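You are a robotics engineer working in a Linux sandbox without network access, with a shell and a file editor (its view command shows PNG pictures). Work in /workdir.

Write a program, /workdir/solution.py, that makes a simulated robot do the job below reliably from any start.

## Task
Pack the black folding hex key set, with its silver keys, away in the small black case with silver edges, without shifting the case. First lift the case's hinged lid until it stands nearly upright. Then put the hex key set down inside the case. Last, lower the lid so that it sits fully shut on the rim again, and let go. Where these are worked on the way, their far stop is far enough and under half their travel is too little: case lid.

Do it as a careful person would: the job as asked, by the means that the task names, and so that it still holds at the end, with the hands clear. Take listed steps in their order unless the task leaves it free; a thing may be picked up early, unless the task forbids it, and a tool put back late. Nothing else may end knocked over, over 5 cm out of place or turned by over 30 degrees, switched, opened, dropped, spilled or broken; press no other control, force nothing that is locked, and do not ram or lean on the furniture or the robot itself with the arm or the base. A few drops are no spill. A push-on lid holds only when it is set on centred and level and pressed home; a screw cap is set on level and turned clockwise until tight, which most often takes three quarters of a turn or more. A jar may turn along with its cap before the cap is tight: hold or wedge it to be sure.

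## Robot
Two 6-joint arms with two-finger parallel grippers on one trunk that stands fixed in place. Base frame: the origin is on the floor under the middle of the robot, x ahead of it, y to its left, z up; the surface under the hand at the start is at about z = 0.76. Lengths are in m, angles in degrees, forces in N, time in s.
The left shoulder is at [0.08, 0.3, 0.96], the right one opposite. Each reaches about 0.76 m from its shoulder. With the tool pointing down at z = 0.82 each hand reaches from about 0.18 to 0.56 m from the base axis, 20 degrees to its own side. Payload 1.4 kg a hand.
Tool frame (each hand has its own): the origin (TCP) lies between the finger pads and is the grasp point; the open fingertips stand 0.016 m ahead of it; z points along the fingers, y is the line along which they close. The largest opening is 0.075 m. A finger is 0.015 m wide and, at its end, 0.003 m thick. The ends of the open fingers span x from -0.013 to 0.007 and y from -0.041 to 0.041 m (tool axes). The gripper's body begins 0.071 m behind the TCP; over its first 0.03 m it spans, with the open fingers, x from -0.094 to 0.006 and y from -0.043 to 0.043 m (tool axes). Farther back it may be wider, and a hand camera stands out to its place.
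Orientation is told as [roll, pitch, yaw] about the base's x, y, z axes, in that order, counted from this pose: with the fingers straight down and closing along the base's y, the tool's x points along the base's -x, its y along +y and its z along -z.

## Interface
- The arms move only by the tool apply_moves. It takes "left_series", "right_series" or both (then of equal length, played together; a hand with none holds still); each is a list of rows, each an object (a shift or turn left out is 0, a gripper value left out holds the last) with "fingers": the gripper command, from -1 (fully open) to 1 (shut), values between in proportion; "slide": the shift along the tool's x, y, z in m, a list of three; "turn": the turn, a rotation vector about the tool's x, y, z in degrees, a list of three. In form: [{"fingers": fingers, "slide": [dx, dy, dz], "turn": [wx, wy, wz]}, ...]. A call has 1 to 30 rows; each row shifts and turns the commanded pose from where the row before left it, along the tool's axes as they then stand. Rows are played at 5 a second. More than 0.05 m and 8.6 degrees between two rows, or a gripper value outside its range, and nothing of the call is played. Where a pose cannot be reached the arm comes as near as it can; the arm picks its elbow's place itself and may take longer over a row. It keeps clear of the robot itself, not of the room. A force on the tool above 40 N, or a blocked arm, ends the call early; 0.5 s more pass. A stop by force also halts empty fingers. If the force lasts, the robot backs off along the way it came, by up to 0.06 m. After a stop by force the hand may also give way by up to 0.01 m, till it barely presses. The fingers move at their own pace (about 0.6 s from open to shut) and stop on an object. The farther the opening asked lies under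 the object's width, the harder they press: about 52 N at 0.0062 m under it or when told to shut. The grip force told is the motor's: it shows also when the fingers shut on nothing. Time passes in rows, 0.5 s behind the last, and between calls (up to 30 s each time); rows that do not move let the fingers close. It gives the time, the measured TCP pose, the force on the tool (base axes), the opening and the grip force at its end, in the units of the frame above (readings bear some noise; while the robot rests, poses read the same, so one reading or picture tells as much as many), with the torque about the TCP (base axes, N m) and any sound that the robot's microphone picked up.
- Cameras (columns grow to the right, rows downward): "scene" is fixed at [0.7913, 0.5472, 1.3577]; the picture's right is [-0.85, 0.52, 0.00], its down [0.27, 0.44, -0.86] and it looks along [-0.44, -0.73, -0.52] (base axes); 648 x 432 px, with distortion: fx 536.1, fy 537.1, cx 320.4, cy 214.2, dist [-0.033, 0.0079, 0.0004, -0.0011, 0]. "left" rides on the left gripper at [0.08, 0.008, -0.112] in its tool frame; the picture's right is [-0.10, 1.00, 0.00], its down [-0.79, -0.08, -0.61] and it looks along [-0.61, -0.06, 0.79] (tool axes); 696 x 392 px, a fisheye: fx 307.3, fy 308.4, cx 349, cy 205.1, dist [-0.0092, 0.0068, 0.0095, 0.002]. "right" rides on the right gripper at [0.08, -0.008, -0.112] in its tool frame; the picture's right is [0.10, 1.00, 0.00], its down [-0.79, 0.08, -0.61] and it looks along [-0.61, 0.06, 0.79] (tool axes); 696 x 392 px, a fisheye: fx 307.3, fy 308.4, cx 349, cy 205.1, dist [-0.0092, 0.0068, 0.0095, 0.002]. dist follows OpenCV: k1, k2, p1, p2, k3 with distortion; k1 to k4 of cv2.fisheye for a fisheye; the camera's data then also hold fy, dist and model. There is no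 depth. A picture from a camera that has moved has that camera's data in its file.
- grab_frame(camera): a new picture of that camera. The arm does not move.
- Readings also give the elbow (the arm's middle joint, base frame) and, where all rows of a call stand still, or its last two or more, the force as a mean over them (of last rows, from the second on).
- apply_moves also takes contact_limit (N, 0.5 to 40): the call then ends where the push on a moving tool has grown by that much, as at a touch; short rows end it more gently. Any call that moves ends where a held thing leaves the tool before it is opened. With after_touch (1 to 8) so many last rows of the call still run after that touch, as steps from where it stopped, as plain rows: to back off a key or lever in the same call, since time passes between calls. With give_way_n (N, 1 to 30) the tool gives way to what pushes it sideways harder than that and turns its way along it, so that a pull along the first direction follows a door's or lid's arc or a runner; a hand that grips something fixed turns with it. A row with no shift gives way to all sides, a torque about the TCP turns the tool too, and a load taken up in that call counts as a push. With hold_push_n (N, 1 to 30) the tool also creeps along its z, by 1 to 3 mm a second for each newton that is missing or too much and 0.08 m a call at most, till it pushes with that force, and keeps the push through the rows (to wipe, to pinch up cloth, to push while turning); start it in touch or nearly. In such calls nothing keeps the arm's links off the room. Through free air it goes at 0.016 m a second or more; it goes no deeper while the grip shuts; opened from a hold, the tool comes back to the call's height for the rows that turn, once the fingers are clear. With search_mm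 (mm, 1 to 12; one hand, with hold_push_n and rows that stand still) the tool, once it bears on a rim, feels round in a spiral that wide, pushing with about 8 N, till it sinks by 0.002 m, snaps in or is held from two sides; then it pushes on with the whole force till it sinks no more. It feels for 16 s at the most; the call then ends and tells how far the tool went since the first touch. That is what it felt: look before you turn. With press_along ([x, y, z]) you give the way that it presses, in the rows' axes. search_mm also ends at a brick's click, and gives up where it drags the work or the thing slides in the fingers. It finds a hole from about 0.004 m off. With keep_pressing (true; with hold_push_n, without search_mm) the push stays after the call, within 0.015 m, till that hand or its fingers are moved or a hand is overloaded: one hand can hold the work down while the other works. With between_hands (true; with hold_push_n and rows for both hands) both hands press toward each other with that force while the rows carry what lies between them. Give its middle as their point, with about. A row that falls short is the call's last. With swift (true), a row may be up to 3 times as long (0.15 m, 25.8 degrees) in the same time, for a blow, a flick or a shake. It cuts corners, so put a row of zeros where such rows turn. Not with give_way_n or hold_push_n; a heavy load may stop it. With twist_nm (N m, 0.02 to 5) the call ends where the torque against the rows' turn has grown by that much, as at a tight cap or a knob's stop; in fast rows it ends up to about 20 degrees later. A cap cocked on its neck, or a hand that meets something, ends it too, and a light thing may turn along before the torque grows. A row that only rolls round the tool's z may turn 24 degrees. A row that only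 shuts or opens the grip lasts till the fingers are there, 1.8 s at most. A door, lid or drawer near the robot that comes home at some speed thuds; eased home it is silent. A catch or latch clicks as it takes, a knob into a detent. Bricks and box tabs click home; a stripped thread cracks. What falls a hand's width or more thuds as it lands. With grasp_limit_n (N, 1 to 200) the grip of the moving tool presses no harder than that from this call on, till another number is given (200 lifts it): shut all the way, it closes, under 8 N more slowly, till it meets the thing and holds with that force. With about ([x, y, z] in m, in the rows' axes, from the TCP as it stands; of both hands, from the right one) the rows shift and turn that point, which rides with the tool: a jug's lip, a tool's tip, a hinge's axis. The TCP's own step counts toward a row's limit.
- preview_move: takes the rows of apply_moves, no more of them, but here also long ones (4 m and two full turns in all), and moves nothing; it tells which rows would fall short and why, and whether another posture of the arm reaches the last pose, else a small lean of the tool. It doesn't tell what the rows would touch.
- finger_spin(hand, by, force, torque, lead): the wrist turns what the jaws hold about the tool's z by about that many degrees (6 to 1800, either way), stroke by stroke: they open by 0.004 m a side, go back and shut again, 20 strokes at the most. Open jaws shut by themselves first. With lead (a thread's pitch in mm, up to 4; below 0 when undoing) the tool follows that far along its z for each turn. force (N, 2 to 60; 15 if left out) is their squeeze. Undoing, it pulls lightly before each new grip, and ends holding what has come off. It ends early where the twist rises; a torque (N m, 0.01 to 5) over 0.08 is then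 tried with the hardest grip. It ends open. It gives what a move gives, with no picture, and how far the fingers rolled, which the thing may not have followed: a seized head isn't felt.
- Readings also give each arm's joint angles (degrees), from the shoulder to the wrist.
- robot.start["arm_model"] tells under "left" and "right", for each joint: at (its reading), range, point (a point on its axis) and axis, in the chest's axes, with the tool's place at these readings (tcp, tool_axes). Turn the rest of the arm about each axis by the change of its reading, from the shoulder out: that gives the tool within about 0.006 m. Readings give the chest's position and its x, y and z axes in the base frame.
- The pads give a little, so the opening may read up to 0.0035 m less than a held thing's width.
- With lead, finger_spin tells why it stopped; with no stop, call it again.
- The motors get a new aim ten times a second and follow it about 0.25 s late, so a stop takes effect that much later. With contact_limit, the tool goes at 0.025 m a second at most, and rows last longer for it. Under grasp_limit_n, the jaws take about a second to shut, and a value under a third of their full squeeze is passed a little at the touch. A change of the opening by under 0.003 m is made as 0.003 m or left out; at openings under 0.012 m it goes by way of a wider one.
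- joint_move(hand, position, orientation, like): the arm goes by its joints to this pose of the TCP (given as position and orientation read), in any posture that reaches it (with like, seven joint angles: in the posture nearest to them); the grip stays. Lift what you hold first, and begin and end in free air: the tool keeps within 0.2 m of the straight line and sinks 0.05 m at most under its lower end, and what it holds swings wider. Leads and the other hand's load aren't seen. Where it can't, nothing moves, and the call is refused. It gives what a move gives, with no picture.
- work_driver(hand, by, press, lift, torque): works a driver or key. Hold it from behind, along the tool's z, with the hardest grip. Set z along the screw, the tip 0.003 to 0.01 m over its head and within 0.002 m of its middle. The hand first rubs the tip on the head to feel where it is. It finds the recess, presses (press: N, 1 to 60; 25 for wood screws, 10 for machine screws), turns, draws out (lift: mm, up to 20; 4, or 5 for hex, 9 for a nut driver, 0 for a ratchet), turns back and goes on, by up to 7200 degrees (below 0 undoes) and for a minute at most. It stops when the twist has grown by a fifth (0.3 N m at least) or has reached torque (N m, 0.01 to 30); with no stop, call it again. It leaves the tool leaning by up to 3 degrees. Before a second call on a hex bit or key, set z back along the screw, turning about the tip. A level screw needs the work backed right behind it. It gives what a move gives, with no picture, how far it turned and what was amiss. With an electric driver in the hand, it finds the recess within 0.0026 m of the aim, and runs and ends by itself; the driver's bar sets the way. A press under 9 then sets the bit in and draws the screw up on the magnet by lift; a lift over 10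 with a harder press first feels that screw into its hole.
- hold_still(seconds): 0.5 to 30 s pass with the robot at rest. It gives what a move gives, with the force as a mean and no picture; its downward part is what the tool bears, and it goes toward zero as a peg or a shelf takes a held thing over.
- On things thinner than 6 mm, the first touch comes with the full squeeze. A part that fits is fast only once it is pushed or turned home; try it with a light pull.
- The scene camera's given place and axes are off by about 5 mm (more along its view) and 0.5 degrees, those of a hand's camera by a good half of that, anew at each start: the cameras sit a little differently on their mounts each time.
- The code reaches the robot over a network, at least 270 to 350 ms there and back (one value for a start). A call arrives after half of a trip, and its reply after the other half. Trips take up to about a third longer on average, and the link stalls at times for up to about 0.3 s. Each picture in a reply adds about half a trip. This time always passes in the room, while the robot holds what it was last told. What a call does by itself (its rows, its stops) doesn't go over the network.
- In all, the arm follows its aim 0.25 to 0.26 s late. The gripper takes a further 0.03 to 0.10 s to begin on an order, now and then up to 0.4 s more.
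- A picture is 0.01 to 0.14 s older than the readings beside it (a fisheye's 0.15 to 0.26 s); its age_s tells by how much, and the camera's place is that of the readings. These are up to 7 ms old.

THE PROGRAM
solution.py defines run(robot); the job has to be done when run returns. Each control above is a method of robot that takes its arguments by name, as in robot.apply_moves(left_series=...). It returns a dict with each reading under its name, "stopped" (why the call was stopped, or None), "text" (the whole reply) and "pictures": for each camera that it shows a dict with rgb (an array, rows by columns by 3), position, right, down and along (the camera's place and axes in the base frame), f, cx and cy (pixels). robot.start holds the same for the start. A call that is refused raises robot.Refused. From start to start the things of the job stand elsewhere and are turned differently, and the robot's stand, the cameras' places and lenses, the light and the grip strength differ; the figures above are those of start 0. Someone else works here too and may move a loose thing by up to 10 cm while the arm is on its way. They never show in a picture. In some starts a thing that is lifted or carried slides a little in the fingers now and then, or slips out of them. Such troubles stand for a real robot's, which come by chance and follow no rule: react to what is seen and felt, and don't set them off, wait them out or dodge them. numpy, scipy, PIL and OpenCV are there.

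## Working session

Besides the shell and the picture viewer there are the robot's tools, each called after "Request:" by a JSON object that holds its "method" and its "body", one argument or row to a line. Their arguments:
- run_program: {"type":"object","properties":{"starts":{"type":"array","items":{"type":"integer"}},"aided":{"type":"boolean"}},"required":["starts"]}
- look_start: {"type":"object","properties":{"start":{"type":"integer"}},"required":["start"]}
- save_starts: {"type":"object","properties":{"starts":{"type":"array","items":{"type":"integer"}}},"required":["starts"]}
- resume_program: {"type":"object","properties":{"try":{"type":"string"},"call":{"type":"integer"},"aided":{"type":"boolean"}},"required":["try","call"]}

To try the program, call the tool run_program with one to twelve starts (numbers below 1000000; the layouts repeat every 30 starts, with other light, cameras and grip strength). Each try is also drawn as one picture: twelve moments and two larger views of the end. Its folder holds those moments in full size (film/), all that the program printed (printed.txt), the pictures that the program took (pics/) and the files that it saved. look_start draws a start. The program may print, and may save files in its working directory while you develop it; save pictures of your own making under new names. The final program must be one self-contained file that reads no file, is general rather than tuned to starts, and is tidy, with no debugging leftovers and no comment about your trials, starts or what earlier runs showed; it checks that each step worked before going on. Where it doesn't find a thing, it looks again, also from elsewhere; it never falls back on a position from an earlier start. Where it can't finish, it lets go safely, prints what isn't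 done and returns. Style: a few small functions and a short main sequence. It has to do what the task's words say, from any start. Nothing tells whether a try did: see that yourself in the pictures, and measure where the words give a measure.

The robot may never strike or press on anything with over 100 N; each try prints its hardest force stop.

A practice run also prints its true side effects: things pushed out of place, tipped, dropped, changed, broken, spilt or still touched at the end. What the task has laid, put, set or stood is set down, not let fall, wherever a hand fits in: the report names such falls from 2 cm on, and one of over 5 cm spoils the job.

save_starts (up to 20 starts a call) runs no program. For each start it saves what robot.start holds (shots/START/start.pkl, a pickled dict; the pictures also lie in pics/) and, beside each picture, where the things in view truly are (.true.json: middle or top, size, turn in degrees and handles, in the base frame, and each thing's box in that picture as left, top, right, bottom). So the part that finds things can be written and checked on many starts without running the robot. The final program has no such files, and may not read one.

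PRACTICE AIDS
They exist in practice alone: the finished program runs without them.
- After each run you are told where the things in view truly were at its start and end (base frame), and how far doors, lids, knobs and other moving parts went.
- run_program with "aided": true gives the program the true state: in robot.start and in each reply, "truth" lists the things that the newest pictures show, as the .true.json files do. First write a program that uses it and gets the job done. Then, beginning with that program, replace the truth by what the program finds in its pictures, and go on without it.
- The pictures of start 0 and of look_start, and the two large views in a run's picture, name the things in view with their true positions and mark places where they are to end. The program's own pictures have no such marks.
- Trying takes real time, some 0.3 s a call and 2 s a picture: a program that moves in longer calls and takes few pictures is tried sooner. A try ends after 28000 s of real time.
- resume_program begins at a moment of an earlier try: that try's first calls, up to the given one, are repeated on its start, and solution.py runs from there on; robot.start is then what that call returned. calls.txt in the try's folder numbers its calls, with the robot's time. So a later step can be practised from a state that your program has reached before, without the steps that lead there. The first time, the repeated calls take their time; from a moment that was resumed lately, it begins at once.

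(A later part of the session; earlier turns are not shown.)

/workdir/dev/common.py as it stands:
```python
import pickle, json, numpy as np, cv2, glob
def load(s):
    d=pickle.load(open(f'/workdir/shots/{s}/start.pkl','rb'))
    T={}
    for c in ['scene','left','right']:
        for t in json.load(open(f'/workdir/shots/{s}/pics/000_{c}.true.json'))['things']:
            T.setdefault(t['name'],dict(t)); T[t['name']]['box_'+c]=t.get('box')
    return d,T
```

```bash
cd /workdir; cat dev/p4.py; cat dev/d1.py; cat dev/rs.py; cat dev/build.py
```

```text
# ---------------------------------------------------------------- the job

LID_ANGLES = [0, 12, 25, 40, 55, 70, 84]
ROLLS = [0, 90, -90, 180]
AWKWARD, HOPELESS = 16, 65  # costs of putting the set in: a better grasp is sought above the first, and needed above the second


class Bench:
    """The two hands and the two things, with the ways to get about and to look for them."""

    def __init__(self, robot):
        self.robot, self.hands = robot, [Hand(robot, name) for name in ('left', 'right')]
        self.case = Thing('case', lambda T, a: [(BODY, T), (LID, T @ hinged(a))], 0.135, 0.055, 5)
        self.keys = Thing('hex key set', lambda T, a: [(KEYS, T @ rolled(a))], 0.05, 0.01, 0)
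        self.tried, self.alarms = [], 0  # in the present step: the strokes begun, and the close looks that failed
        self.released = False  # whether the hex key set has left the fingers over the case

    def travel(self, hand, goal):
        """Takes a hand to joint angles, once the other one is out of the way."""
        for mover, q in [(other, PARKED) for other in self.hands if other is not hand] + [(hand, goal)]:
            if norm(mover.aim - q) > 0.1:
                for corner in [q] if self.case.place is None else plan_path(mover, q, self.case):
                    mover.jump(corner)

    def park(self):
        self.travel(self.hands[1], PARKED)

    def hiding(self, thing):
        """What stands in the way of a look at a thing."""
        if thing is self.case:
            return []
        return [([slab(HIDDEN, (0, RIM), 0.004)], self.case.pose), ([slab(HIDDEN, (RIM, LID_TOP), 0.004)], self.case.pose @ hinged(self.case.angle))]

    def scene(self):
        self.park()
        return Picture(self.robot.grab_frame(camera='scene')['pictures']['scene'])

    def views(self):
        """Pictures to search, with their doubt and mask: of the whole scene, then of the hands' cameras from several places."""
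        yield self.scene(), 0.5, []
        for shoulder, elbow, pitch in ((-5, 95, 45), (20, 65, 50)):
            for heading in (45, 20):
                for hand in self.hands:
                    self.travel(hand, np.array([-hand.side * heading, shoulder, elbow, pitch, 0, 0]))
                    yield hand.picture(), 3, hand.mask()

    def spot(self, thing, pic, doubt, mask):
        """Searches one picture for a thing."""
        score, x = max((thing.search(pic, angle, doubt, mask + self.hiding(thing)) for angle in thing.angles), key=lambda result: result[0])
        if score < (0.55 if thing is self.case else 0.68):
            return False
        thing.place, thing.yaw, thing.angle = x[:3], x[3], x[7]
        return True

    def find(self, thing):
        if not any(self.spot(thing, *view) for view in self.views()):
            raise Setback(f'the {thing.name} was not found')

    def survey(self, hand, thing, near=None):
        """Measures a thing with a hand's camera; if it has gone from its place, finds it anew and has the step start again."""
        if hand.load is None and near is not None:
            hand.grip(WIDE)
        self.travel(hand, plan_view(hand, thing, self.case, hand.read if near is None else hand.joints(near)))
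        if (hand.look(thing, 0.012, thing.angles if hand.load is None else [thing.angle], self.hiding(thing)) or 0) < SEEN:
            self.find(thing)
            raise Setback(f'the {thing.name} was not where it had been')

    def confirm(self, hand, thing):
        """Measures a thing once more from close by. Less is asked of such a look each time that it has sent the hand back."""
        score = hand.look(thing, 0.003, [thing.angle], self.hiding(thing))
        if score is not None and score < SEEN - 0.12 * self.alarms:
            self.alarms += 1
            raise Setback(f'the {thing.name} was not clearly seen from close by')

    def recover(self):
        """Notes a lost load, frees the fingers and draws the hands back from their work."""
        for hand in self.hands:
            if hand.load is not None and hand.gap < 0.012:
                self.released = over_case(self.case, place(hand.pose() @ hand.load, KEYS_MIDDLE), 0.03)[0]
                hand.load, self.keys.angles = None, ROLLS
            if hand.load is None and 0.012 < hand.gap < PINCH_GAP:
                hand.grip(PINCH_GAP)
            while hand.way_out:
                hand.move(hand.way_out.pop(), 0.01)


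def find_things(bench):
    """Finds both things, and notes where other things lie that must not be taken for the hex key set later."""
    case, keys = bench.case, bench.keys
    bench.find(case)
    bench.find(keys)
    pic, both = bench.scene(), bench.hiding(keys) + [(KEYS_MASK, keys.pose @ shift(0.012 * k)) for k in (X, -X, Y, -Y)]
    keys.may_be = lambda at: on_top(at) & ~over_case(case, at, 0.01) & (pic.covered(at, both) | ~pic.shows(pic.wood == 0, at))
    return True


def swing(work):
    """Carries the lid along its arc in steps, each one aimed a little beyond where the hand has got to."""
    case, hand = work.case, work.hand
    for _ in range(int(abs(work.goal - case.angle) / 6) + 5):
        angle = case.angle + np.clip(work.goal - case.angle, -6, 6)
        hand.way_out = [work.pose(angle, 0.035)]
        hand.move(work.pose(angle), 0.003)
        case.angle = over(work.progress())
        if abs(work.goal - case.angle) < 1.5:
            return


def turn_lid(bench, goal, tolerance):
    """Turns the lid toward the goal in one stroke; tells whether it is then seen to be there."""
    case = bench.case
    work = plan_lid(bench.hands, case, goal, bench.tried)
    hand = work.hand
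    bench.tried.append((work.kind, hand))
    bench.survey(hand, case, work.pose(case.angle))
    if abs(case.angle - work.start) > 10:
        return abs(case.angle - over(goal)) < tolerance
    work = LidWork(work.kind, hand, case, case.angle, work.goal)
    if work.cost > NO_PLAN:
        raise Setback('the lid is out of reach')
    hand.grip(work.gap)
    bench.travel(hand, hand.joints(work.pose(case.angle, 0.04)))
    hand.way_out = [hand.pose()]
    for away in (0.025, 0.013):
        hand.move(work.pose(case.angle, away))
        bench.confirm(hand, case)
        work.adjust()
    hand.move(work.pose(case.angle, 0.007), 0.004, tries=2)
    hand.move(work.pose(case.angle, -0.001), 0.003)
    case.angles = LID_ANGLES
    if work.kind == 'pinch':
        hand.grip(0, force=12)
        if not 0.016 < hand.gap < 0.024:
            raise Setback('the fingers missed the tab')
    swing(work)
    bench.recover()
    bench.survey(hand, case)
    return abs(case.angle - over(goal)) < tolerance


def take_keys(bench, hand, x):
    """Takes the hex key set up with this grasp."""
    case, keys = bench.case, bench.keys

    def above(height):
        return shift(height * Z) @ pick_pose(keys.pose, keys.angle, x)

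    if pick_cost(hand, case, keys.pose, keys.angle, x[None])[0] > NO_PLAN:
        raise Setback('the hex key set is out of reach')
    hand.grip(PICK_GAP)
    bench.travel(hand, hand.joints(above(0.05)))
    hand.way_out = [hand.pose()]
    for height in (0.04, 0.025):
        hand.move(above(height), tries=2)
        bench.confirm(hand, keys)
    hand.move(above(0), 0.004, tries=2)
    hand.grip(0, force=40)
    if not 0.015 < hand.gap < 0.036:
        raise Setback('the fingers missed the hex key set')
    hand.load, hand.rest, keys.place = held(keys.angle, x), hand.pose(), None
    bench.recover()


def lay_back(bench):
    """Sets what a hand holds down on the top, at its resting place."""
    for hand in bench.hands:
        if hand.load is not None:
            bench.travel(hand, hand.joints(RAISED @ hand.rest))
            hand.way_out = [RAISED @ hand.rest]
            hand.move(hand.rest, 0.004, tries=2)
            hand.grip(PICK_GAP)
            hand.load = None
            bench.recover()


def lay_handy(bench):
    """Where no grasp takes the set well into the case, moves it to a bare place from which one does."""
    case, keys = bench.case, bench.keys
    if keys.place is not None and (direct := plan_pick(bench.hands, keys, case)[0]) > AWKWARD:
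        cost, hand, x, lying = plan_regrasp(bench.hands, keys, case, bench.scene())
        if cost < 0.6 * direct:
            bench.survey(hand, keys, pick_pose(keys.pose, keys.angle, x))
            lying[2, 3] = keys.place[2]
            take_keys(bench, hand, x)
            hand.rest = pick_pose(lying, keys.angle, x[:4] * [1, 1, 1, 0])
    lay_back(bench)
    return True


def pick_keys(bench):
    """Takes the hex key set up with the hand and the grasp that suit the case best."""
    case, keys = bench.case, bench.keys
    if keys.place is None:
        bench.find(keys)
    _, x, hand = plan_pick(bench.hands, keys, case)
    bench.survey(hand, keys, pick_pose(keys.pose, keys.angle, x))
    take_keys(bench, hand, plan_pick([hand], keys, case)[1])
    return hand


def lower_keys(bench, hand):
    """Lowers the held set as deep into the case as the hand gets, and lets go."""
    case = bench.case

    def plan(bounds):
        hand.look_at_load()
        cost, x = cheapest(lambda x: placing_cost(hand, case, hand.load, x), *bounds, 10000)
        down, above, _ = placing(case, hand.load, x[None])
        if cost > HOPELESS or strain(hand.joints(np.r_[down, above])).max() > NO_PLAN:
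            bench.recover()
            lay_back(bench)
            raise Setback('the set cannot be put in as it is held')
        return x, down[0], above[0]

    x, down, above = plan(PLACINGS)
    bench.survey(hand, case, above)
    x, down, above = plan(PLACINGS)
    bench.travel(hand, hand.joints(RAISED @ above))
    for height in 0.035, 0.015, 0:
        hand.way_out = [RAISED @ above]
        hand.move(shift(height * Z) @ above, tries=2)
        bench.confirm(hand, case)
        x, down, above = plan(around(x, *PLACINGS))
    hand.way_out = [RAISED @ above, above]
    for share in 0, 0.5, 1:
        hand.move(above + share * (down - above), 0.004, tries=2)
    if hand.gap < 0.012:
        raise Setback('the set has slipped out')
    hand.grip(RELEASE_GAP)
    hand.load, bench.keys.angles, bench.released = None, ROLLS, True
    bench.recover()


def put_keys(bench):
    """Puts the hex key set into the case; tells whether it is then gone from the top."""
    if not bench.released:
        if bench.case.angle < OPEN - 12:
            lay_back(bench)
            turn_lid(bench, OPEN, 6)
            return False
        lower_keys(bench, next((hand for hand in bench.hands if hand.load is not None), None) or pick_keys(bench))
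    bench.released = not bench.spot(bench.keys, *next(bench.views()))
    return bench.released


def clear_hands(bench):
    lay_back(bench)
    bench.park()
    return True


def attempt(bench, task, step, *arguments):
    """Repeats a step until it has been seen to work; tells whether it has."""
    bench.tried, bench.alarms = [], 0
    for _ in range(8):
        try:
            bench.recover()
            if step(bench, *arguments):
                return True
        except Setback as setback:
            print(f'{task}: {setback}')
    return False


STEPS = [('finding the things', find_things), ('opening the lid', turn_lid, OPEN, 6), ('laying the hex key set ready', lay_handy),
         ('putting the hex key set in', put_keys), ('shutting the lid', turn_lid, SHUT, 2.5)]


def run(robot):
    bench, steps = Bench(robot), list(STEPS)
    while steps and attempt(bench, *steps[0]):
        steps.pop(0)
    if not attempt(bench, 'clearing the hands', clear_hands):
        steps.append(('clearing the hands',))
    if steps:
        print('not done:', ', '.join(step[0] for step in steps))

# ======== debugging wrapper
import pickle, time, traceback
np.set_printoptions(suppress=True,linewidth=200,formatter={'float':lambda v:f'{v:.1f}'})
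VIEWS=[];LAST={};FIRST={};LOG=open('log.txt','w')
def log(*a):
    print(f"[{LAST.get('n',0)}]",*a,file=LOG,flush=True)
def draw(pic,scene,size=400,gamma=0.6,span=3,text=''):
    e=Outline(pic,scene)
    if len(e.plane)<2:
        im=cv2.resize(pic.data['rgb'][:,:,::-1].copy(),(size,size));cv2.putText(im,text,(4,14),0,0.5,(255,255,0),1);return im
    uv,normal=e.pixels(scene);off,clear=e.offsets(uv,normal,span)
    m=(uv.min(0)+uv.max(0))/2;S=min(size*0.75/np.ptp(uv,axis=0).max(),5)
    M=np.array([[S,0,size/2-m[0]*S],[0,S,size/2-m[1]*S]])
    im=cv2.warpAffine(pic.data['rgb'][:,:,::-1].copy(),M,(size,size),flags=cv2.INTER_CUBIC)
    im=(255*(im/255.)**gamma).astype(np.uint8)
    for a,o,c in zip(uv*S+M[:,2],off,clear): cv2.circle(im,tuple(int(round(v)) for v in a),1,(0,255,0) if c>0.5 and abs(o)<1.2 else (255,0,0),-1)
    cv2.putText(im,text,(4,14),0,0.5,(255,255,0),1)
    return im
def sheet():
    ims=list(VIEWS)
    while len(ims)%6: ims.append(ims[0]*0)
    cv2.imwrite('views.png',np.vstack([np.hstack(ims[i:i+6]) for i in range(0,len(ims),6)]))
def tr(n): return LAST.get('truth',{}).get(n)
def state():
    c,l,k=tr('instrument case'),tr('case lid'),tr('folding hex key set')
    if not c or not l: return ''
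    f=FIRST.setdefault('c',c)
    s=f"lid {l['now']:.0f} case {((np.array(c['centre'])-f['centre'])*1000@rot(Z,f['yaw']))} y{c['yaw']-f['yaw']:.0f}"
    if k: s+=f" hex {((np.array(k['centre'])-c['centre'])*1000@rot(Z,c['yaw']))+[0,0,45]} y{(k['yaw']-c['yaw']+180)%360-180:.0f} t{k['tilt']}"
    return s
class Spy:
    def __init__(self,robot): self.r=robot;self.start=robot.start;self.Refused=robot.Refused
    def __getattr__(self,n):
        def f(**k):
            try: r=getattr(self.r,n)(**k)
            except self.Refused as e: LAST['n']=LAST.get('n',0)+1;log('REFUSED',n,e);raise
            LAST['n']=LAST.get('n',0)+1
            if 'truth' in r: LAST.setdefault('truth',{}).update({t['name']:t for t in r['truth']})
            if n!='grab_frame': LAST['reply']=r
            else: LAST['pic']=r['pictures'][k['camera']]
            if r.get('stopped'): log('STOP',r['stopped'])
            if 'short' in r.get('text','') or 'sound' in r.get('text','').lower(): log('TEXT',[l for l in r['text'].split('\n') if 'short' in l or 'sound' in l.lower()])
            return r
        return f
_best_fit=best_fit;FITS=[]
def best_fit(pic,model,*a,**k):
    r=_best_fit(pic,model,*a,**k);FITS.append((r[0],r[1],pic,model(r[1]),a[0]));return r
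def shown(tag):
    if not FITS: log(tag,'out of view',state());return
    q,x,pic,model,prior=max(FITS,key=lambda f:f[0]);others=sorted((round(f[0],2) for f in FITS),reverse=True)[1:2];FITS.clear()
    VIEWS.append(draw(pic,model,320,text=f"{LAST['n']} {tag} {q:.2f}"))
    d=(x-prior)*([1e3]*3+[1]*(len(x)-3))
    log(tag,f'q{q:.2f}',d,f'a{x[-1]:.1f}' if len(x)==8 else '',state())
def wrap(cls,name,after):
    old=getattr(cls,name)
    def new(self,*a,**k):
        r=old(self,*a,**k);after(self,r,*a,**k);return r
    setattr(cls,name,new)
LOOKS=[];_look=Hand.look
def _keep(h,t,d,angles,others=()):
    rec=dict(hand={k:np.copy(v) if isinstance(v,np.ndarray) else v for k,v in vars(h).items() if k not in('robot','way_out')},thing=(t.name,t.place.copy(),t.yaw,t.angle),doubt=d,angles=list(angles),others=[T for _,T in others])
    r=_look(h,t,d,angles,others);rec.update(n=LAST['n'],data={k:v for k,v in LAST['pic'].items() if k!='rgb'},truth=dict(LAST.get('truth',{})),score=r,after=(t.place.copy(),t.yaw,t.angle));LOOKS.append(rec);return r
Hand.look=_keep
wrap(Hand,'look',lambda h,r,t,d,*a,**k:shown(f'{h.name[0]} {t.name[:4]} {d*1000:.0f}'))
wrap(Hand,'look_at_load',lambda h,r:shown(f'{h.name[0]} load'))
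wrap(Hand,'grip',lambda h,r,g,**k:log(h.name[0],'grip',g,k,'->',h.gap,state()))
wrap(Hand,'move',lambda h,r,T,*a,**k:log('  move',(h.pose()-T)[:3,3]*1000,f'{h.gap*1000:.1f}',np.array(LAST['reply'][h.name+'_force']),state()))
wrap(Bench,'travel',lambda b,r,h,q:log(h.name[0],'travel',q.round(),(h.read-q).round(1)))
def _searched(t,r,pic,angle,doubt,mask):
    log('search',t.name,angle,f'q{r[0]:.2f}',None if r[1] is None else r[1]*[1e3,1e3,1e3,1,1,1,1,1])
    if r[1] is not None: VIEWS.append(draw(pic,t.model(lambda v:about(rot(v),pic.eye),mask)(r[1]),320,text=f"{LAST['n']} search {r[0]:.2f}"))
wrap(Thing,'search',_searched)
_plan_lid=plan_lid
def plan_lid(*a):
    w=_plan_lid(*a);log('plan',w.kind,w.hand.name,f'{w.cost:.1f}',w.goal,w.numbers);return w
_plan_pick=plan_pick
def plan_pick(h,k,c):
    r=_plan_pick(h,k,c);log('pickplan',r[2].name,f'{r[0]:.1f}',r[1]*[1e3,1,1,1,1,1,1,1e3,1e3]);return r
_plan_regrasp=plan_regrasp
def plan_regrasp(*a):
    r=_plan_regrasp(*a);log('regrasp',f'{r[0]:.1f}',r[1].name,r[2]*[1e3,1,1,1,1e3,1e3,1]);return r
_lower=lower_keys
def lower_keys(b,h):
    _lower(b,h);pic=h.picture();log('inside',LAST['n'],state())
    pickle.dump(dict(pose=pic.pose,data=pic.data,case=(b.case.place,b.case.yaw,b.case.angle),tool=h.pose(),gap=h.gap,truth=LAST.get('truth')),open('inside.pkl','wb'))
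_placing=placing
def placing(case,load,x):
    r=_placing(case,load,x)
    if len(x)==1:
        L=inv(case.pose)@r[0][0]@load;s=f"{x[0]*[1,1,1,1e3,1e3]} low {place(L,KEYS_POINTS)[:,2].min()*1e3:.0f} mid {place(L,KEYS_MIDDLE)[0]*1e3}"
        if LAST.get('pl')!=s: log('placing',s);LAST['pl']=s
    return r
JL=[]
def _jl(kind):
    def f(h,r,*a,**k): JL.append((h.name,kind,h.aim.copy(),h.read.copy(),np.array(a[0][-1] if kind=='f' else a[0]),np.r_[LAST['reply'][h.name+'_force'],LAST['reply'][h.name+'_wrist_torque']],h.gap,h.load is not None))
    return f
wrap(Hand,'follow',_jl('f'));wrap(Hand,'jump',_jl('j'))
_print=print
def print(*a,**k):
    if 'file' not in k: log('SAY',*a)
    if 'file' in k or 'not done' in str(a[0]) or 'Trace' in str(a[0]) or 'File' in str(a[0]): _print(*a,**k)
_run=run
def run(robot):
    try: _run(Spy(robot))
    except Exception: print(traceback.format_exc()[-600:])
    log('end',state());sheet();pickle.dump(JL,open('joints.pkl','wb'));pickle.dump(LOOKS,open('looks.pkl','wb'))
# short summary of runs: strokes, messages, placing and end
import sys,re,subprocess
for f in sys.argv[1:]:
    s=subprocess.run(['python3','/workdir/dev/sl.py',f],capture_output=True,text=True).stdout.strip().split('\n')
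    print(s[0],'|'.join(x.strip() for x in s[1:-1]));L=open(f+'/log.txt').read().split('\n');pl=''
    for i,l in enumerate(L):
        if 'placing' in l: pl=l
        if re.search('SAY (?!opening|shutting)|REFUSED|TEXT|regrasp',l): print('   ',l[:130])
        if 'grip 0.039' in l:
            b=re.search('lid .*',L[i-1]);a=re.search('lid .*',l);print('   ',pl,'\n       before',b and b[0],'\n       after ',a and a[0])
    print('   ',s[-1])
import sys,re
out=''
for f in sys.argv[1:]:
    out+=re.sub(r'^from (vis|models|find|arm|plan|core) import \*\n','',open('/workdir/dev/'+f+'.py').read(),flags=re.M)+'\n'
open('/workdir/solution.py','w').write(out)
```

```bash
cd /workdir; ls runs; ls runs/021*; cat dev/t9.py; cat dev/sl.py
```

```text
003_start16
004_start16
005_start14
006_start22
007_start21
008_start21
009_start3
010_start13
010_start18
011_start50
011_start8
012_start21
012_start23
013_start21
014_start21
015_start11
015_start21
015_start8
016_start21
016_start24
016_start25
016_start3
017_start0
017_start25
017_start29
017_start9
018_start20
018_start28
018_start6
018_start9
019_start20
019_start23
019_start25
019_start8
020_start25
021_start11
021_start17
021_start25
021_start8
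runs/021_start11:
calls.txt
film
film.png
inside.pkl
joints.pkl
log.txt
looks.pkl
pics
printed.txt
solution.py
views.png

runs/021_start17:
calls.txt
film
film.png
joints.pkl
log.txt
looks.pkl
pics
printed.txt
solution.py
views.png

runs/021_start25:
calls.txt
film
film.png
inside.pkl
joints.pkl
log.txt
looks.pkl
pics
printed.txt
solution.py
views.png

runs/021_start8:
calls.txt
film
film.png
inside.pkl
joints.pkl
log.txt
looks.pkl
pics
printed.txt
solution.py
views.png
import sys,time; sys.path.insert(0,'/workdir/dev')
exec(''.join(open(f'/workdir/dev/p{i}.py').read() for i in(1,2,3)))
from common import load
np.set_printoptions(suppress=True,linewidth=200,formatter={'float':lambda v:f'{v:.3g}' if abs(v)>=1 else f'{v:.2f}'})
def setup(s):
    d,T=load(s)
    class R: start=d
    hands=[Hand(R,n) for n in('left','right')]
    case=Thing('case',None,0.135,0.055,5);keys=Thing('keys',None,0.05,0.01,0)
    for t,n in((case,'instrument case'),(keys,'folding hex key set')): t.place=np.array([*T[n]['centre'][:2],TABLE]);t.yaw=T[n]['yaw']
    return hands,case,keys
if __name__=='__main__':
  for s in range(int(sys.argv[1]),int(sys.argv[2])):
    hands,case,keys=setup(s);out=f'{s:2d}';t=time.time()
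    for a,g in((0,OPEN),(84,SHUT)):
        case.angle=a
        try: w=plan_lid(hands,case,g);out+=f' |{w.kind} {w.hand.name[0]} {w.cost:.1f} {w.goal:.0f} {w.numbers[:4].round(1)}'
        except Setback: out+=' |NONE'
    print(out,f'{time.time()-t:.0f}s')
# stroke summary of a log
import sys,re,numpy as np
for f in sys.argv[1:]:
    print('==',f);L=open(f+'/log.txt').read().split('\n');cur=None;rows=[]
    def st(l):
        m=re.search(r'lid (\S+) case \[(.*?)\] y(\S+)',l)
        return m and (float(m[1]),np.array(m[2].split(),float),float(m[3]))
    def flush():
        global cur
        if cur and cur['s']:
            s=cur['s'];a,b=s[0],s[-1]
            print(f" {cur['n']} {cur['p']} {a[0]:.0f}->{b[0]:.0f} d{(b[1]-a[1])[:2].round()} y{b[2]-a[2]:.0f} z{max(x[1][2] for x in s):.0f}",' '.join(cur['e']))
        cur=None
    for l in L:
        m=re.match(r'\[(\d+)\] plan (\w+) (\w)\w+ (\S+) (\S+) \[(.*)\]',l)
        if m:
            if cur and len(cur['s'])>2: flush()
            v=m[6].split();cur=dict(n=m[1],p=f"{m[2]} {m[3]} p{float(v[1]):.0f} g{float(m[5]):.0f}",s=[],e=[])
        elif re.match(r'\[\d+\] (CYCLE|end|Trace|search hex|pickplan)',l):
            flush()
            if 'CYCLE' in l: print(l[:24])
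            elif 'end' in l or 'Trace' in l: print(l[:200])
        elif cur:
            s=st(l)
            if s: cur['s'].append(s)
            if 'SAY' in l: cur['e'].append('['+re.sub(r'stopped in row \d+ \(\w+ hand\): |; the comm.*','',l.split(': ',1)[1])[:40]+']')
    flush()
```

```bash
cd /workdir; cut -c1-170 runs/021_start8/log.txt | head -90
```

```text
[2] r travel [0.0 -50.0 116.0 40.0 0.0 0.0] [0.0 0.2 -0.6 -0.2 -0.1 -0.1]
[3] search case 0 q0.94 [722.1 56.2 759.8 92.9 0.0 0.0 0.0 0.0]
[3] r travel [0.0 -50.0 116.0 40.0 0.0 0.0] [0.0 0.2 -0.6 -0.2 -0.1 -0.1]
[4] search hex key set 0 q0.89 [550.0 -17.7 760.1 94.5 -0.1 0.0 -0.0 0.0]
[4] r travel [0.0 -50.0 116.0 40.0 0.0 0.0] [0.0 0.2 -0.6 -0.2 -0.1 -0.1]
[5] plan pinch left 4.4 47.300000000000004 [-4.2 -80.2 0.0 -0.1 1.0 0.0]
[5] l grip 0.075 {} -> 0.0749 lid -0 case [0.0 0.0 0.0] y0 hex [-65.8 177.7 10.0] y2 t0
[6] l travel [-25.0 53.0 36.0 33.0 11.0 -3.0] [0.1 -0.7 1.1 -0.3 -0.2 0.3]
[8] l case 12 q0.86 [2.2 1.8 -1.8 -0.4 -1.6 0.6 1.7 0.0] a0.0 lid -0 case [0.0 0.0 0.0] y0 hex [-65.8 177.7 10.0] y2 t0
[9] l grip 0.034 {} -> 0.0343 lid -0 case [0.0 0.0 0.0] y0 hex [-65.8 177.7 10.0] y2 t0
[12] l travel [-27.0 69.0 37.0 -21.0 24.0 -5.0] [0.1 -0.8 -0.0 0.3 -0.2 0.1]
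[13]   move [-0.9 1.5 -3.4] 34.3 [-3.8 2.0 1.5] lid -0 case [0.0 0.0 0.0] y0 hex [-65.8 177.7 10.0] y2 t0
[15] l case 3 q0.60 [6.2 3.7 -0.5 0.1 -0.3 0.1 0.6 0.0] a0.0 lid -0 case [0.0 0.0 0.0] y0 hex [-65.8 177.7 10.0] y2 t0
[16]   move [-1.1 -0.8 -1.5] 34.3 [-8.4 3.6 1.7] lid -0 case [0.0 0.0 0.0] y0 hex [-65.8 177.7 10.0] y2 t0
[18] l case 3 q0.63 [0.0 1.3 0.2 -0.0 0.1 0.1 0.1 0.0] a0.0 lid -0 case [0.0 0.0 0.0] y0 hex [-65.8 177.7 10.0] y2 t0
[20]   move [-1.1 -0.3 4.1] 34.3 [9.9 -5.2 -3.0] lid -0 case [0.0 0.0 0.0] y0 hex [-65.8 177.7 10.0] y2 t0
[21]   move [-0.5 -0.2 1.4] 34.3 [-7.8 3.4 1.4] lid -0 case [0.0 0.0 0.0] y0 hex [-65.8 177.7 10.0] y2 t0
[22] l grip 0 {'force': 12} -> 0.0195 lid 0 case [0.0 0.0 0.0] y0 hex [-65.8 177.7 10.0] y2 t0
[23]   move [0.2 -1.8 -5.6] 19.5 [6.2 -2.8 -3.6] lid 0 case [1.1 1.9 0.0] y0 hex [-66.9 175.7 10.0] y2 t0
[24]   move [-0.1 0.3 -5.2] 19.5 [-0.3 0.7 -3.1] lid 2 case [2.2 3.9 0.0] y-1 hex [-71.0 172.6 10.0] y3 t0
[25]   move [-0.8 -0.3 -6.1] 19.5 [1.7 -0.1 -3.9] lid 3 case [3.3 4.8 0.0] y-1 hex [-72.1 171.6 10.0] y3 t0
[26]   move [-1.3 0.4 -5.5] 19.5 [-5.4 3.4 -1.0] lid 6 case [4.3 4.8 0.0] y0 hex [-70.0 172.9 10.0] y2 t0
[27]   move [-2.1 1.6 -3.7] 19.5 [13.2 -5.2 -4.3] lid 10 case [4.3 5.8 0.0] y-1 hex [-73.1 170.7 10.0] y3 t0
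[28]   move [-0.4 1.8 -5.5] 19.5 [16.0 -8.4 -5.6] lid 12 case [4.3 5.8 0.0] y0 hex [-70.1 171.9 10.0] y2 t0
[29]   move [-0.3 1.5 -5.3] 19.5 [9.2 -4.1 -3.9] lid 15 case [4.3 4.8 0.0] y0 hex [-70.0 172.9 10.0] y2 t0
[30]   move [-0.4 1.9 -3.4] 19.5 [16.6 -7.8 -4.7] lid 18 case [4.3 5.8 0.0] y-1 hex [-73.1 170.7 10.0] y3 t0
[31]   move [-1.0 0.1 -2.1] 19.5 [8.3 -3.7 -4.1] lid 23 case [4.3 4.8 0.0] y0 hex [-70.0 172.9 10.0] y2 t0
[32]   move [0.1 0.4 -2.5] 19.5 [7.2 -3.5 -3.7] lid 28 case [4.3 4.8 0.0] y0 hex [-70.0 172.9 10.0] y2 t0
[33]   move [-1.3 -0.9 -1.2] 19.5 [11.8 -5.3 -3.4] lid 35 case [3.2 3.8 0.0] y0 hex [-69.0 173.8 10.0] y2 t0
[34]   move [-0.5 -0.3 -1.0] 19.5 [5.1 -3.2 -3.0] lid 41 case [3.2 3.8 0.0] y0 hex [-69.0 173.8 10.0] y2 t0
[35] l grip 0.034 {} -> 0.0343 lid 40 case [4.2 3.8 0.0] y0 hex [-70.0 173.9 10.0] y2 t0
[36]   move [4.1 -0.6 24.6] 34.3 [-0.9 1.3 -0.2] lid 40 case [4.2 3.8 0.0] y0 hex [-70.0 173.9 10.0] y2 t0
[39] l travel [-11.0 44.0 52.0 24.0 -21.0 10.0] [0.2 -1.2 0.1 -0.4 0.3 -0.1]
[41] l case 12 q0.77 [-7.4 -3.1 -0.8 -1.5 0.2 0.2 -0.5 -0.0] a40.0 lid 40 case [4.2 3.8 0.0] y0 hex [-70.0 173.9 10.0] y2 t0
[41] plan lift left 5.2 86.0 [-27.5 -0.6 -84.0 -0.3 1.0 0.1]
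[42] l grip 0.075 {} -> 0.0744 lid 40 case [4.2 3.8 0.0] y0 hex [-70.0 173.9 10.0] y2 t0
[43] l travel [1.0 56.0 44.0 25.0 -43.0 -64.0] [0.1 -0.9 0.7 0.1 0.5 0.4]
[45] l case 12 q0.81 [-1.3 2.0 1.8 -0.0 -0.1 0.1 0.4 -7.9] a47.1 lid 40 case [4.2 3.8 0.0] y0 hex [-70.0 173.9 10.0] y2 t0
[46] l grip 0 {} -> 0.0 lid 40 case [4.2 3.8 0.0] y0 hex [-70.0 173.9 10.0] y2 t0
[49] l travel [3.0 86.0 18.0 -22.0 -52.0 -101.0] [-0.2 -1.1 1.8 -0.6 0.3 -0.0]
[50]   move [-1.3 0.7 -1.6] 0.0 [10.9 -0.2 -3.4] lid 40 case [4.2 3.8 0.0] y0 hex [-70.0 173.9 10.0] y2 t0
[52] l case 3 q0.82 [-0.5 2.3 -3.8 0.5 0.3 -0.4 -0.9 1.4] a42.0 lid 40 case [4.2 3.8 0.0] y0 hex [-70.0 173.9 10.0] y2 t0
[53]   move [0.5 1.2 2.8] 0.0 [15.4 -0.4 -6.1] lid 40 case [4.2 3.8 0.0] y0 hex [-70.0 173.9 10.0] y2 t0
[55] l case 3 q0.79 [-1.3 -0.3 -2.6 -0.1 -0.3 0.1 -0.0 -0.2] a41.9 lid 40 case [4.2 3.8 0.0] y0 hex [-70.0 173.9 10.0] y2 t0
[57]   move [0.0 2.6 -3.6] 0.0 [2.7 1.1 -2.6] lid 36 case [3.2 3.8 0.0] y0 hex [-69.0 173.8 10.0] y2 t0
[58]   move [2.9 3.5 1.7] 0.0 [6.8 0.5 -3.2] lid 35 case [-1.8 4.1 0.0] y-1 hex [-67.0 172.4 10.0] y3 t0
[59]   move [0.1 0.7 -1.5] 0.0 [3.7 1.6 -2.8] lid 35 case [-4.7 6.3 0.0] y0 hex [-61.1 171.4 10.0] y2 t0
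[60]   move [1.3 -0.1 4.3] 0.0 [4.3 1.3 -1.4] lid 40 case [-4.6 7.3 0.0] y1 hex [-58.2 171.5 10.0] y1 t0
[61]   move [-0.1 -0.2 -0.9] 0.0 [-1.9 0.2 -1.5] lid 43 case [-5.6 8.3 0.0] y1 hex [-57.3 170.4 10.0] y1 t0
[62]   move [-0.4 -0.7 -2.7] 0.0 [4.5 0.6 -2.2] lid 46 case [-5.5 10.3 0.0] y3 hex [-51.5 170.3 10.0] y-1 t0
[63]   move [-2.3 -1.3 -1.5] 0.0 [1.7 0.4 -1.4] lid 50 case [-5.4 12.3 0.0] y5 hex [-45.8 170.0 10.0] y-3 t0
[64]   move [-1.5 -0.6 -2.5] 0.0 [1.7 0.7 -0.1] lid 51 case [-5.3 13.3 0.0] y6 hex [-43.0 169.8 10.0] y-4 t0
[65]   move [-2.0 -1.5 -1.2] 0.0 [4.0 0.4 -3.2] lid 51 case [-6.3 13.3 0.0] y6 hex [-42.0 169.7 10.0] y-4 t0
[66]   move [0.3 -0.4 3.4] 0.0 [-6.7 0.0 3.1] lid 51 case [-6.3 13.3 0.0] y6 hex [-42.0 169.7 10.0] y-4 t0
[67]   move [0.0 -2.9 1.1] 0.0 [6.0 0.2 -3.1] lid 51 case [-6.3 13.3 0.0] y6 hex [-42.0 169.7 10.0] y-4 t0
[70] l travel [-8.0 33.0 71.0 16.0 -20.0 -84.0] [0.0 -0.9 -0.6 -0.2 -0.4 -0.0]
[72] l case 12 q0.94 [-10.4 -15.6 -1.6 5.5 0.4 -0.8 0.6 10.1] a50.1 lid 51 case [-6.3 13.3 0.0] y6 hex [-42.0 169.7 10.0] y-4 t0
[72] plan lift left 3.7 86.0 [-36.9 -1.0 -64.6 -0.1 1.0 0.1]
[73] l grip 0.075 {} -> 0.0749 lid 51 case [-6.3 13.3 0.0] y6 hex [-42.0 169.7 10.0] y-4 t0
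[74] l travel [1.0 57.0 40.0 31.0 -46.0 -59.0] [-0.1 -1.0 0.7 -0.0 0.5 -0.1]
[76] l case 12 q0.87 [2.6 3.5 -4.5 0.8 0.5 1.2 0.0 10.0] a50.0 lid 51 case [-6.3 13.3 0.0] y6 hex [-42.0 169.7 10.0] y-4 t0
[77] l grip 0 {} -> 0.0 lid 51 case [-6.3 13.3 0.0] y6 hex [-42.0 169.7 10.0] y-4 t0
[79] REFUSED joint_move it found no way there; nothing moved
[82] l travel [1.0 85.0 31.0 -60.0 -77.0 68.0] [-0.0 -1.0 0.7 0.8 0.1 0.7]
[83]   move [-0.9 0.2 -1.8] 0.0 [10.5 3.1 -5.5] lid 51 case [-6.3 13.3 0.0] y6 hex [-42.0 169.7 10.0] y-4 t0
[85] l case 3 q0.77 [3.1 4.0 -2.2 0.7 -1.0 -0.2 -0.1 -0.6] a49.4 lid 51 case [-6.3 13.3 0.0] y6 hex [-42.0 169.7 10.0] y-4 t0
[86]   move [-0.3 0.0 1.0] 0.0 [5.5 1.1 -3.1] lid 51 case [-6.3 13.3 0.0] y6 hex [-42.0 169.7 10.0] y-4 t0
[88] l case 3 q0.84 [0.2 0.9 -0.5 -0.1 0.0 0.1 -0.1 0.1] a49.5 lid 51 case [-6.3 13.3 0.0] y6 hex [-42.0 169.7 10.0] y-4 t0
[90]   move [1.7 0.4 10.7] 0.0 [6.7 1.3 -4.3] lid 52 case [-6.3 13.3 0.0] y6 hex [-42.0 169.7 10.0] y-4 t0
[91]   move [3.0 2.3 13.7] 0.0 [5.8 1.7 -2.5] lid 51 case [-6.3 13.3 0.0] y6 hex [-42.0 169.7 10.0] y-4 t0
[92]   move [3.3 2.2 8.8] 0.0 [0.9 0.7 0.4] lid 51 case [-6.3 14.3 0.0] y6 hex [-42.1 168.7 10.0] y-4 t0
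[93]   move [3.4 2.6 6.6] 0.0 [7.4 1.4 -2.6] lid 51 case [-6.2 16.3 1.0] y6 hex [-42.4 166.7 9.0] y-4 t0
[94]   move [0.2 1.9 5.1] 0.0 [7.2 0.7 -1.6] lid 51 case [-7.0 19.4 3.0] y7 hex [-39.1 164.3 7.0] y-5 t0
[95]   move [0.4 1.2 3.9] 0.0 [5.9 1.9 -0.8] lid 51 case [-6.9 21.4 5.0] y7 hex [-39.4 162.3 5.0] y-5 t0
[96]   move [0.3 1.5 3.1] 0.0 [5.5 2.9 -0.6] lid 51 case [-7.8 23.4 6.0] y7 hex [-38.8 160.2 4.0] y-5 t0
[97]   move [1.6 0.8 1.7] 0.0 [5.5 1.4 -0.2] lid 51 case [-7.7 25.4 7.0] y7 hex [-39.1 158.2 3.0] y-5 t0
[98]   move [-7.5 -6.7 -25.7] 0.0 [3.6 0.4 -3.9] lid 33 case [-5.4 11.3 0.0] y7 hex [-39.6 172.5 10.0] y-5 t0
[101] l travel [-10.0 31.0 73.0 15.0 -27.0 74.0] [0.0 1.9 0.8 0.0 0.2 0.0]
[103] l case 12 q0.78 [0.9 -3.0 -2.0 0.4 0.3 0.1 -0.1 7.5] a32.5 lid 33 case [-5.4 11.3 0.0] y7 hex [-39.6 172.5 10.0] y-5 t0
[103] plan lift left 2.4 86.0 [-51.0 -1.1 80.1 0.0 -1.0 0.1]
[104] l grip 0.075 {} -> 0.0746 lid 33 case [-5.4 11.3 0.0] y7 hex [-39.6 172.5 10.0] y-5 t0
[105] l travel [-12.0 42.0 57.0 26.0 -27.0 80.0] [0.2 -1.0 0.9 -0.4 0.1 -0.5]
[107] l case 12 q0.82 [-0.4 -3.1 -1.8 0.0 -0.4 -0.1 0.1 -7.0] a33.0 lid 33 case [-5.4 11.3 0.0] y7 hex [-39.6 172.5 10.0] y-5 t0
[108] l grip 0 {} -> 0.0 lid 33 case [-5.4 11.3 0.0] y7 hex [-39.6 172.5 10.0] y-5 t0
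[111] l travel [1.0 85.0 25.0 -34.0 -74.0 83.0] [0.1 -0.9 0.5 -0.4 0.3 -0.0]
[112]   move [-0.1 0.4 -1.8] 0.0 [9.3 0.9 -3.6] lid 33 case [-5.4 11.3 0.0] y7 hex [-39.6 172.5 10.0] y-5 t0
[114] l case 3 q0.71 [-0.3 6.9 -0.4 0.6 0.1 -0.4 -0.1 -0.4] a32.6 lid 33 case [-5.4 11.3 0.0] y7 hex [-39.6 172.5 10.0] y-5 t0
[115]   move [0.0 0.7 -0.0] 0.0 [7.2 1.0 -3.2] lid 33 case [-5.4 11.3 0.0] y7 hex [-39.6 172.5 10.0] y-5 t0
[117] l case 3 q0.74 [0.4 -1.0 -0.1 -0.2 0.1 0.1 -0.1 0.1] a32.7 lid 33 case [-5.4 11.3 0.0] y7 hex [-39.6 172.5 10.0] y-5 t0
[118]   move [-1.0 0.6 -0.9] 0.0 [2.4 0.7 -1.1] lid 33 case [-5.4 11.3 0.0] y7 hex [-39.6 172.5 10.0] y-5 t0
```

```bash
cd /workdir; python3 dev/sl.py runs/01[1-9]* runs/02* 2>&1 | grep -v "^\[" | cut -c1-130
```

```text
== runs/011_start50
Traceback (most recent call last):
  File "/workdir/dev/sl.py", line 4, in <module>
    print('==',f);L=open(f+'/log.txt').read().split('\n');cur=None;rows=[]
                    ~~~~^^^^^^^^^^^^^^
FileNotFoundError: [Errno 2] No such file or directory: 'runs/011_start50/log.txt'
```

```bash
cd /workdir; python3 dev/sl.py runs/01[2-9]* runs/02* 2>&1 | grep -v "^\[" | cut -c1-130
```

```text
== runs/012_start21
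Traceback (most recent call last):
  File "/workdir/dev/sl.py", line 4, in <module>
    print('==',f);L=open(f+'/log.txt').read().split('\n');cur=None;rows=[]
                    ~~~~^^^^^^^^^^^^^^
FileNotFoundError: [Errno 2] No such file or directory: 'runs/012_start21/log.txt'
```

```bash
cd /workdir; python3 dev/sl.py $(dirname runs/*/log.txt) 2>&1 | grep -v "^\[" | cut -c1-130
```

```text
== runs/013_start21
 7 pinch r p0 g86 -0->82 d[1. 1.] y0 z0 
 71 pinch r p0 g-3 82->10 d[1. 1.] y0 z0 
 105 pinch r p0 g-3 10->9 d[0. 0.] y0 z0 
 127 pinch r p0 g-3 9->8 d[0. 0.] y-1 z0 
 150 pinch r p0 g-3 8->7 d[0. 0.] y0 z0 
 172 pinch r p0 g-3 7->6 d[1. 1.] y0 z0 
 195 pinch r p0 g-3 6->5 d[0. 0.] y0 z0 
 217 pinch r p-0 g-3 5->4 d[0. 0.] y0 z0 
 239 pinch r p0 g-3 4->-0 d[0. 0.] y1 z0 
== runs/015_start11
 7 hook l p16 g86 -0->-0 d[88. 16.] y-1 z0 
 23 pinch l p1 g86 -0->34 d[-1. -3.] y0 z8 
 56 pinch l p1 g86 34->85 d[-0.  3.] y-1 z4 
 115 push r p21 g-3 86->-0 d[0. 0.] y0 z0 
== runs/015_start21
 7 pinch r p0 g86 -0->22 d[0. 0.] y0 z0 
 28 pinch r p0 g86 22->37 d[ 0. -1.] y-1 z7 
 58 pinch r p1 g86 37->55 d[1. 1.] y0 z0 
 78 pinch r p1 g86 55->73 d[-4.  8.] y-2 z1 
 135 pinch l p0 g-3 74->-0 d[ 0. -3.] y1 z0 
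 163 pinch r p-0 g-3 -0->-0 d[0. 0.] y0 z0 
== runs/015_start8
 7 pinch l p-4 g86 -0->66 d[4. 9.] y-2 z0 
 35 pinch l p-0 g86 66->82 d[1. 1.] y-1 z0 
 121 push l p41 g-3 88->88 d[18.  4.] y-9 z0 
 138 pinch l p-0 g-3 88->18 d[0. 1.] y0 z0 
 164 pinch l p-0 g-3 18->-0 d[-1.  0.] y0 z1 
== runs/016_start21
 5 pinch l p60 g48 -0->-0 d[ 10. -73.] y-1 z0 
 18 pinch l p60 g48 -0->35 d[-0.  1.] y0 z0 
 41 lift l p8 g86 35->85 d[0. 0.] y0 z0 
 66 push r p56 g-3 85->-0 d[0. 0.] y0 z0 
 100 pinch l p60 g48 -0->48 d[-2. -1.] y0 z0 
 128 lift l p16 g86 48->86 d[0. 0.] y0 z0 
 151 push r p54 g-3 86->-0 d[-1. -1.] y0 z0 
 185 pinch l p60 g48 -0->32 d[0. 0.] y0 z2 
 212 lift l p7 g86 32->86 d[0. 0.] y0 z0 
 238 push r p54 g-3 86->-0 d[0. 0.] y0 z1 
 272 push l p74 g-3 -0->-0 d[0. 0.] y0 z0 
 293 push r p88 g-3 -0->-0 d[0. 0.] y0 z0 
 314 pinch l p60 g48 -0->48 d[-1. -2.] y1 z0 
 343 lift l p15 g86 48->87 d[0. 0.] y0 z0 
 367 push r p53 g-3 87->-0 d[0. 0.] y0 z0 
== runs/016_start24
 5 hook l p12 g48 -0->30 d[-1.  1.] y-1 z0 
 34 lift l p-0 g86 30->87 d[0. 0.] y0 z0 
 60 push r p29 g-3 87->-0 d[0. 0.] y0 z0 
 98 hook l p12 g48 -0->48 d[-0.  1.] y-1 z0 
 153 lift l p-4 g86 48->48 d[0. 0.] y0 z0 
== runs/016_start25
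 8 pinch r p-58 g48 -0->46 d[-2.  1.] y0 z0 
 37 pinch l p-62 g86 46->72 d[ 4. 21.] y0 z4 
 63 pinch r p-63 g86 72->83 d[0. 1.] y0 z0 
 83 pinch l p-64 g86 83->83 d[-1.  1.] y1 z0 
 102 push r p52 g-3 83->-0 d[-2.  3.] y-1 z0 
 136 pinch r p-52 g48 -0->44 d[-3. -2.] y0 z0 
 163 pinch r p-60 g86 44->78 d[-5.  7.] y0 z2 
 193 pinch r p-63 g86 78->86 d[0. 1.] y0 z0 
 211 push r p49 g-3 86->-0 d[-2.  1.] y-1 z1 
 245 pinch r p-49 g48 -0->46 d[-2.  3.] y0 z0 
 273 pinch l p-61 g86 46->81 d[3. 6.] y1 z4 
 298 push r p52 g-3 81->-0 d[-1.  2.] y0 z1 
 330 pinch r p-47 g48 -0->45 d[-3.  2.] y0 z0 
 357 pinch r p-60 g86 45->80 d[-5.  8.] y0 z1 
 383 pinch r p-34 g48 80->80 d[0. 0.] y0 z0 
 391 lift r p24 g86 84->88 d[-1.  2.] y-2 z3 
 412 push r p44 g-3 88->-0 d[0. 0.] y0 z0 
== runs/016_start3
 5 pinch r p58 g48 -0->32 d[-1. -4.] y2 z0 
 26 lift l p-2 g86 32->87 d[1. 0.] y0 z0 
 51 pinch r p48 g46 87->34 d[-1.  0.] y1 z0 
 75 push r p70 g-3 34->-0 d[0. 0.] y0 z0 
 102 push r p56 g-3 -0->-0 d[0. 0.] y0 z0 
 122 pinch r p59 g48 -0->49 d[ 0. -3.] y1 z0 
 149 lift l p-1 g86 49->88 d[0. 0.] y0 z0 
 172 pinch r p47 g46 88->38 d[-1.  0.] y1 z0 
 196 push r p70 g-3 38->-0 d[0. 0.] y0 z0 
 221 pinch r p59 g48 -0->50 d[0. 0.] y0 z0 
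 248 lift l p-1 g86 50->88 d[0. 0.] y0 z0 
 272 pinch r p48 g47 88->37 d[0. 0.] y0 z0 
 297 push r p69 g-3 37->-0 d[0. 0.] y0 z0 
 323 pinch r p59 g48 -0->48 d[-1. -1.] y0 z0 
 351 lift l p-1 g86 48->87 d[0. 1.] y0 z0 
 376 pinch r p47 g46 87->20 d[1. 5.] y1 z3 
 406 push r p65 g-3 20->20 d[0. 0.] y0 z0 
 416 push r p73 g-3 20->20 d[0. 0.] y0 z0 
 426 push r p64 g-3 20->-0 d[0. 0.] y0 z0 
== runs/017_start0
 4 pinch l p60 g47 -0->47 d[-1. -1.] y0 z0 
 29 lift l p6 g86 47->86 d[0. 0.] y0 z0 
== runs/017_start25
 4 pinch r p-60 g86 -0->-0 d[0. 0.] y0 z0 [the case was not clearly seen from close]
 13 pinch r p-60 g86 -0->55 d[-2. -1.] y1 z0 [the held thing left the tool]
 39 pinch l p-64 g86 55->55 d[0. 0.] y0 z0 [the case was not clearly seen from close]
 49 pinch l p-63 g86 55->64 d[0. 3.] y-2 z0 [the held thing left the tool]
 70 lift r p9 g86 64->88 d[-1.  3.] y-3 z0 
== runs/017_start29
 4 pinch r p-22 g47 -0->50 d[-2. -4.] y0 z0 
 28 lift r p17 g86 50->87 d[0. 0.] y0 z0 
 93 push l p52 g-3 88->-0 d[1. 1.] y0 z0 
== runs/017_start9
 4 pinch r p-39 g86 -0->76 d[-6. 12.] y-1 z1 
 35 lift r p20 g86 76->88 d[0. 0.] y0 z0 
 93 push r p38 g-3 84->-0 d[-1.  0.] y0 z0 
== runs/018_start20
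 5 pinch l p-55 g47 -0->45 d[-1.  2.] y-2 z1 
 31 lift r p-2 g86 45->45 d[0. 0.] y0 z0 [the case was not clearly seen from close]
 41 lift r p-4 g86 45->45 d[0. 0.] y0 z0 [the case was not clearly seen from close]
 53 lift r p1 g86 45->44 d[13.  5.] y-1 z0 
 80 lift r p-3 g86 44->44 d[0. 0.] y0 z0 [the case was not clearly seen from close]
 93 lift r p-6 g86 44->45 d[14.  5.] y-2 z0 
 120 lift l p4 g86 45->52 d[ 9. 16.] y-13 z0 
 148 lift l p-2 g86 52->88 d[1. 3.] y-2 z0 
 246 push l p42 g-3 88->-0 d[0. 0.] y0 z0 
== runs/018_start28
 5 pinch l p-60 g47 -0->44 d[-5.  4.] y0 z0 
 36 lift r p-8 g86 44->88 d[0. 0.] y0 z0 
 158 push l p46 g-3 88->-0 d[-0.  1.] y0 z0 
== runs/018_start6
 8 pinch l p60 g47 -0->43 d[-1. -1.] y0 z0 
 33 lift l p3 g86 43->88 d[1. 1.] y0 z0 
 94 push r p33 g-3 88->-0 d[0. 0.] y0 z0 
== runs/018_start9
 5 pinch r p-39 g47 -0->46 d[-2.  2.] y0 z0 
 30 lift r p10 g86 46->87 d[0. 2.] y-2 z0 
 155 push r p39 g-3 88->-0 d[-1.  0.] y-1 z0 
== runs/019_start20
 5 pinch l p-55 g47 -0->38 d[-0.  1.] y-1 z1 [the held thing left the tool]
 26 lift r p-1 g86 38->87 d[1. 3.] y-2 z0 
 97 push l p44 g-3 88->-0 d[0. 0.] y0 z0 
== runs/019_start23
 5 pinch l p-67 g47 -0->44 d[-2.  4.] y-1 z1 
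 39 lift r p-4 g86 44->84 d[4. 6.] y-4 z0 
 113 push l p18 g-3 84->-0 d[-0.  1.] y0 z0 
== runs/019_start25
 5 pinch r p-60 g47 -0->-0 d[0. 0.] y0 z0 [the case was not clearly seen from close]
 14 pinch r p-65 g47 -0->43 d[-3.  3.] y-1 z0 
 43 lift l p-1 g86 43->81 d[-1.  5.] y4 z0 
 69 lift l p15 g86 81->88 d[-0.  2.] y2 z0 
 168 push r p38 g-3 88->-0 d[0. 0.] y0 z0 
== runs/019_start8
 5 pinch l p-82 g47 -0->39 d[3. 4.] y-1 z1 
 37 lift l p2 g86 39->85 d[-5.  6.] y3 z0 
== runs/020_start25
== runs/021_start11
 5 pinch l p69 g47 -0->44 d[1. 1.] y0 z0 
 34 lift l p0 g86 44->88 d[0. 0.] y0 z0 
 125 push r p13 g-3 88->-0 d[0. 0.] y0 z0 
== runs/021_start17
 5 pinch l p60 g47 -0->44 d[0. 0.] y-1 z0 
 36 lift l p3 g86 44->87 d[0. 0.] y0 z0 
 122 pinch l p74 g37 87->29 d[-3. -5.] y0 z0 
 156 push r p32 g-3 29->-0 d[0. 0.] y0 z0 
== runs/021_start25
 5 pinch r p-60 g47 -0->44 d[-3.  4.] y0 z0 
 40 lift l p-2 g86 44->76 d[-8.  8.] y6 z0 
 70 lift l p-2 g86 76->88 d[1. 3.] y3 z0 
 157 push r p40 g-3 88->-0 d[0. 1.] y0 z0 
== runs/021_start8
 5 pinch l p-80 g47 -0->40 d[4. 4.] y0 z0 
 41 lift l p-1 g86 40->51 d[-10.  10.] y6 z0 
 72 lift l p-1 g86 51->33 d[ 1. -2.] y1 z7 
 103 lift l p-1 g86 33->59 d[-7.  5.] y4 z0 
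 135 lift l p-6 g86 59->78 d[-5.  6.] y5 z0 
 163 lift l p7 g86 78->88 d[0. 1.] y1 z0 
 248 push l p36 g-3 88->-0 d[0. 1.] y1 z0 
```

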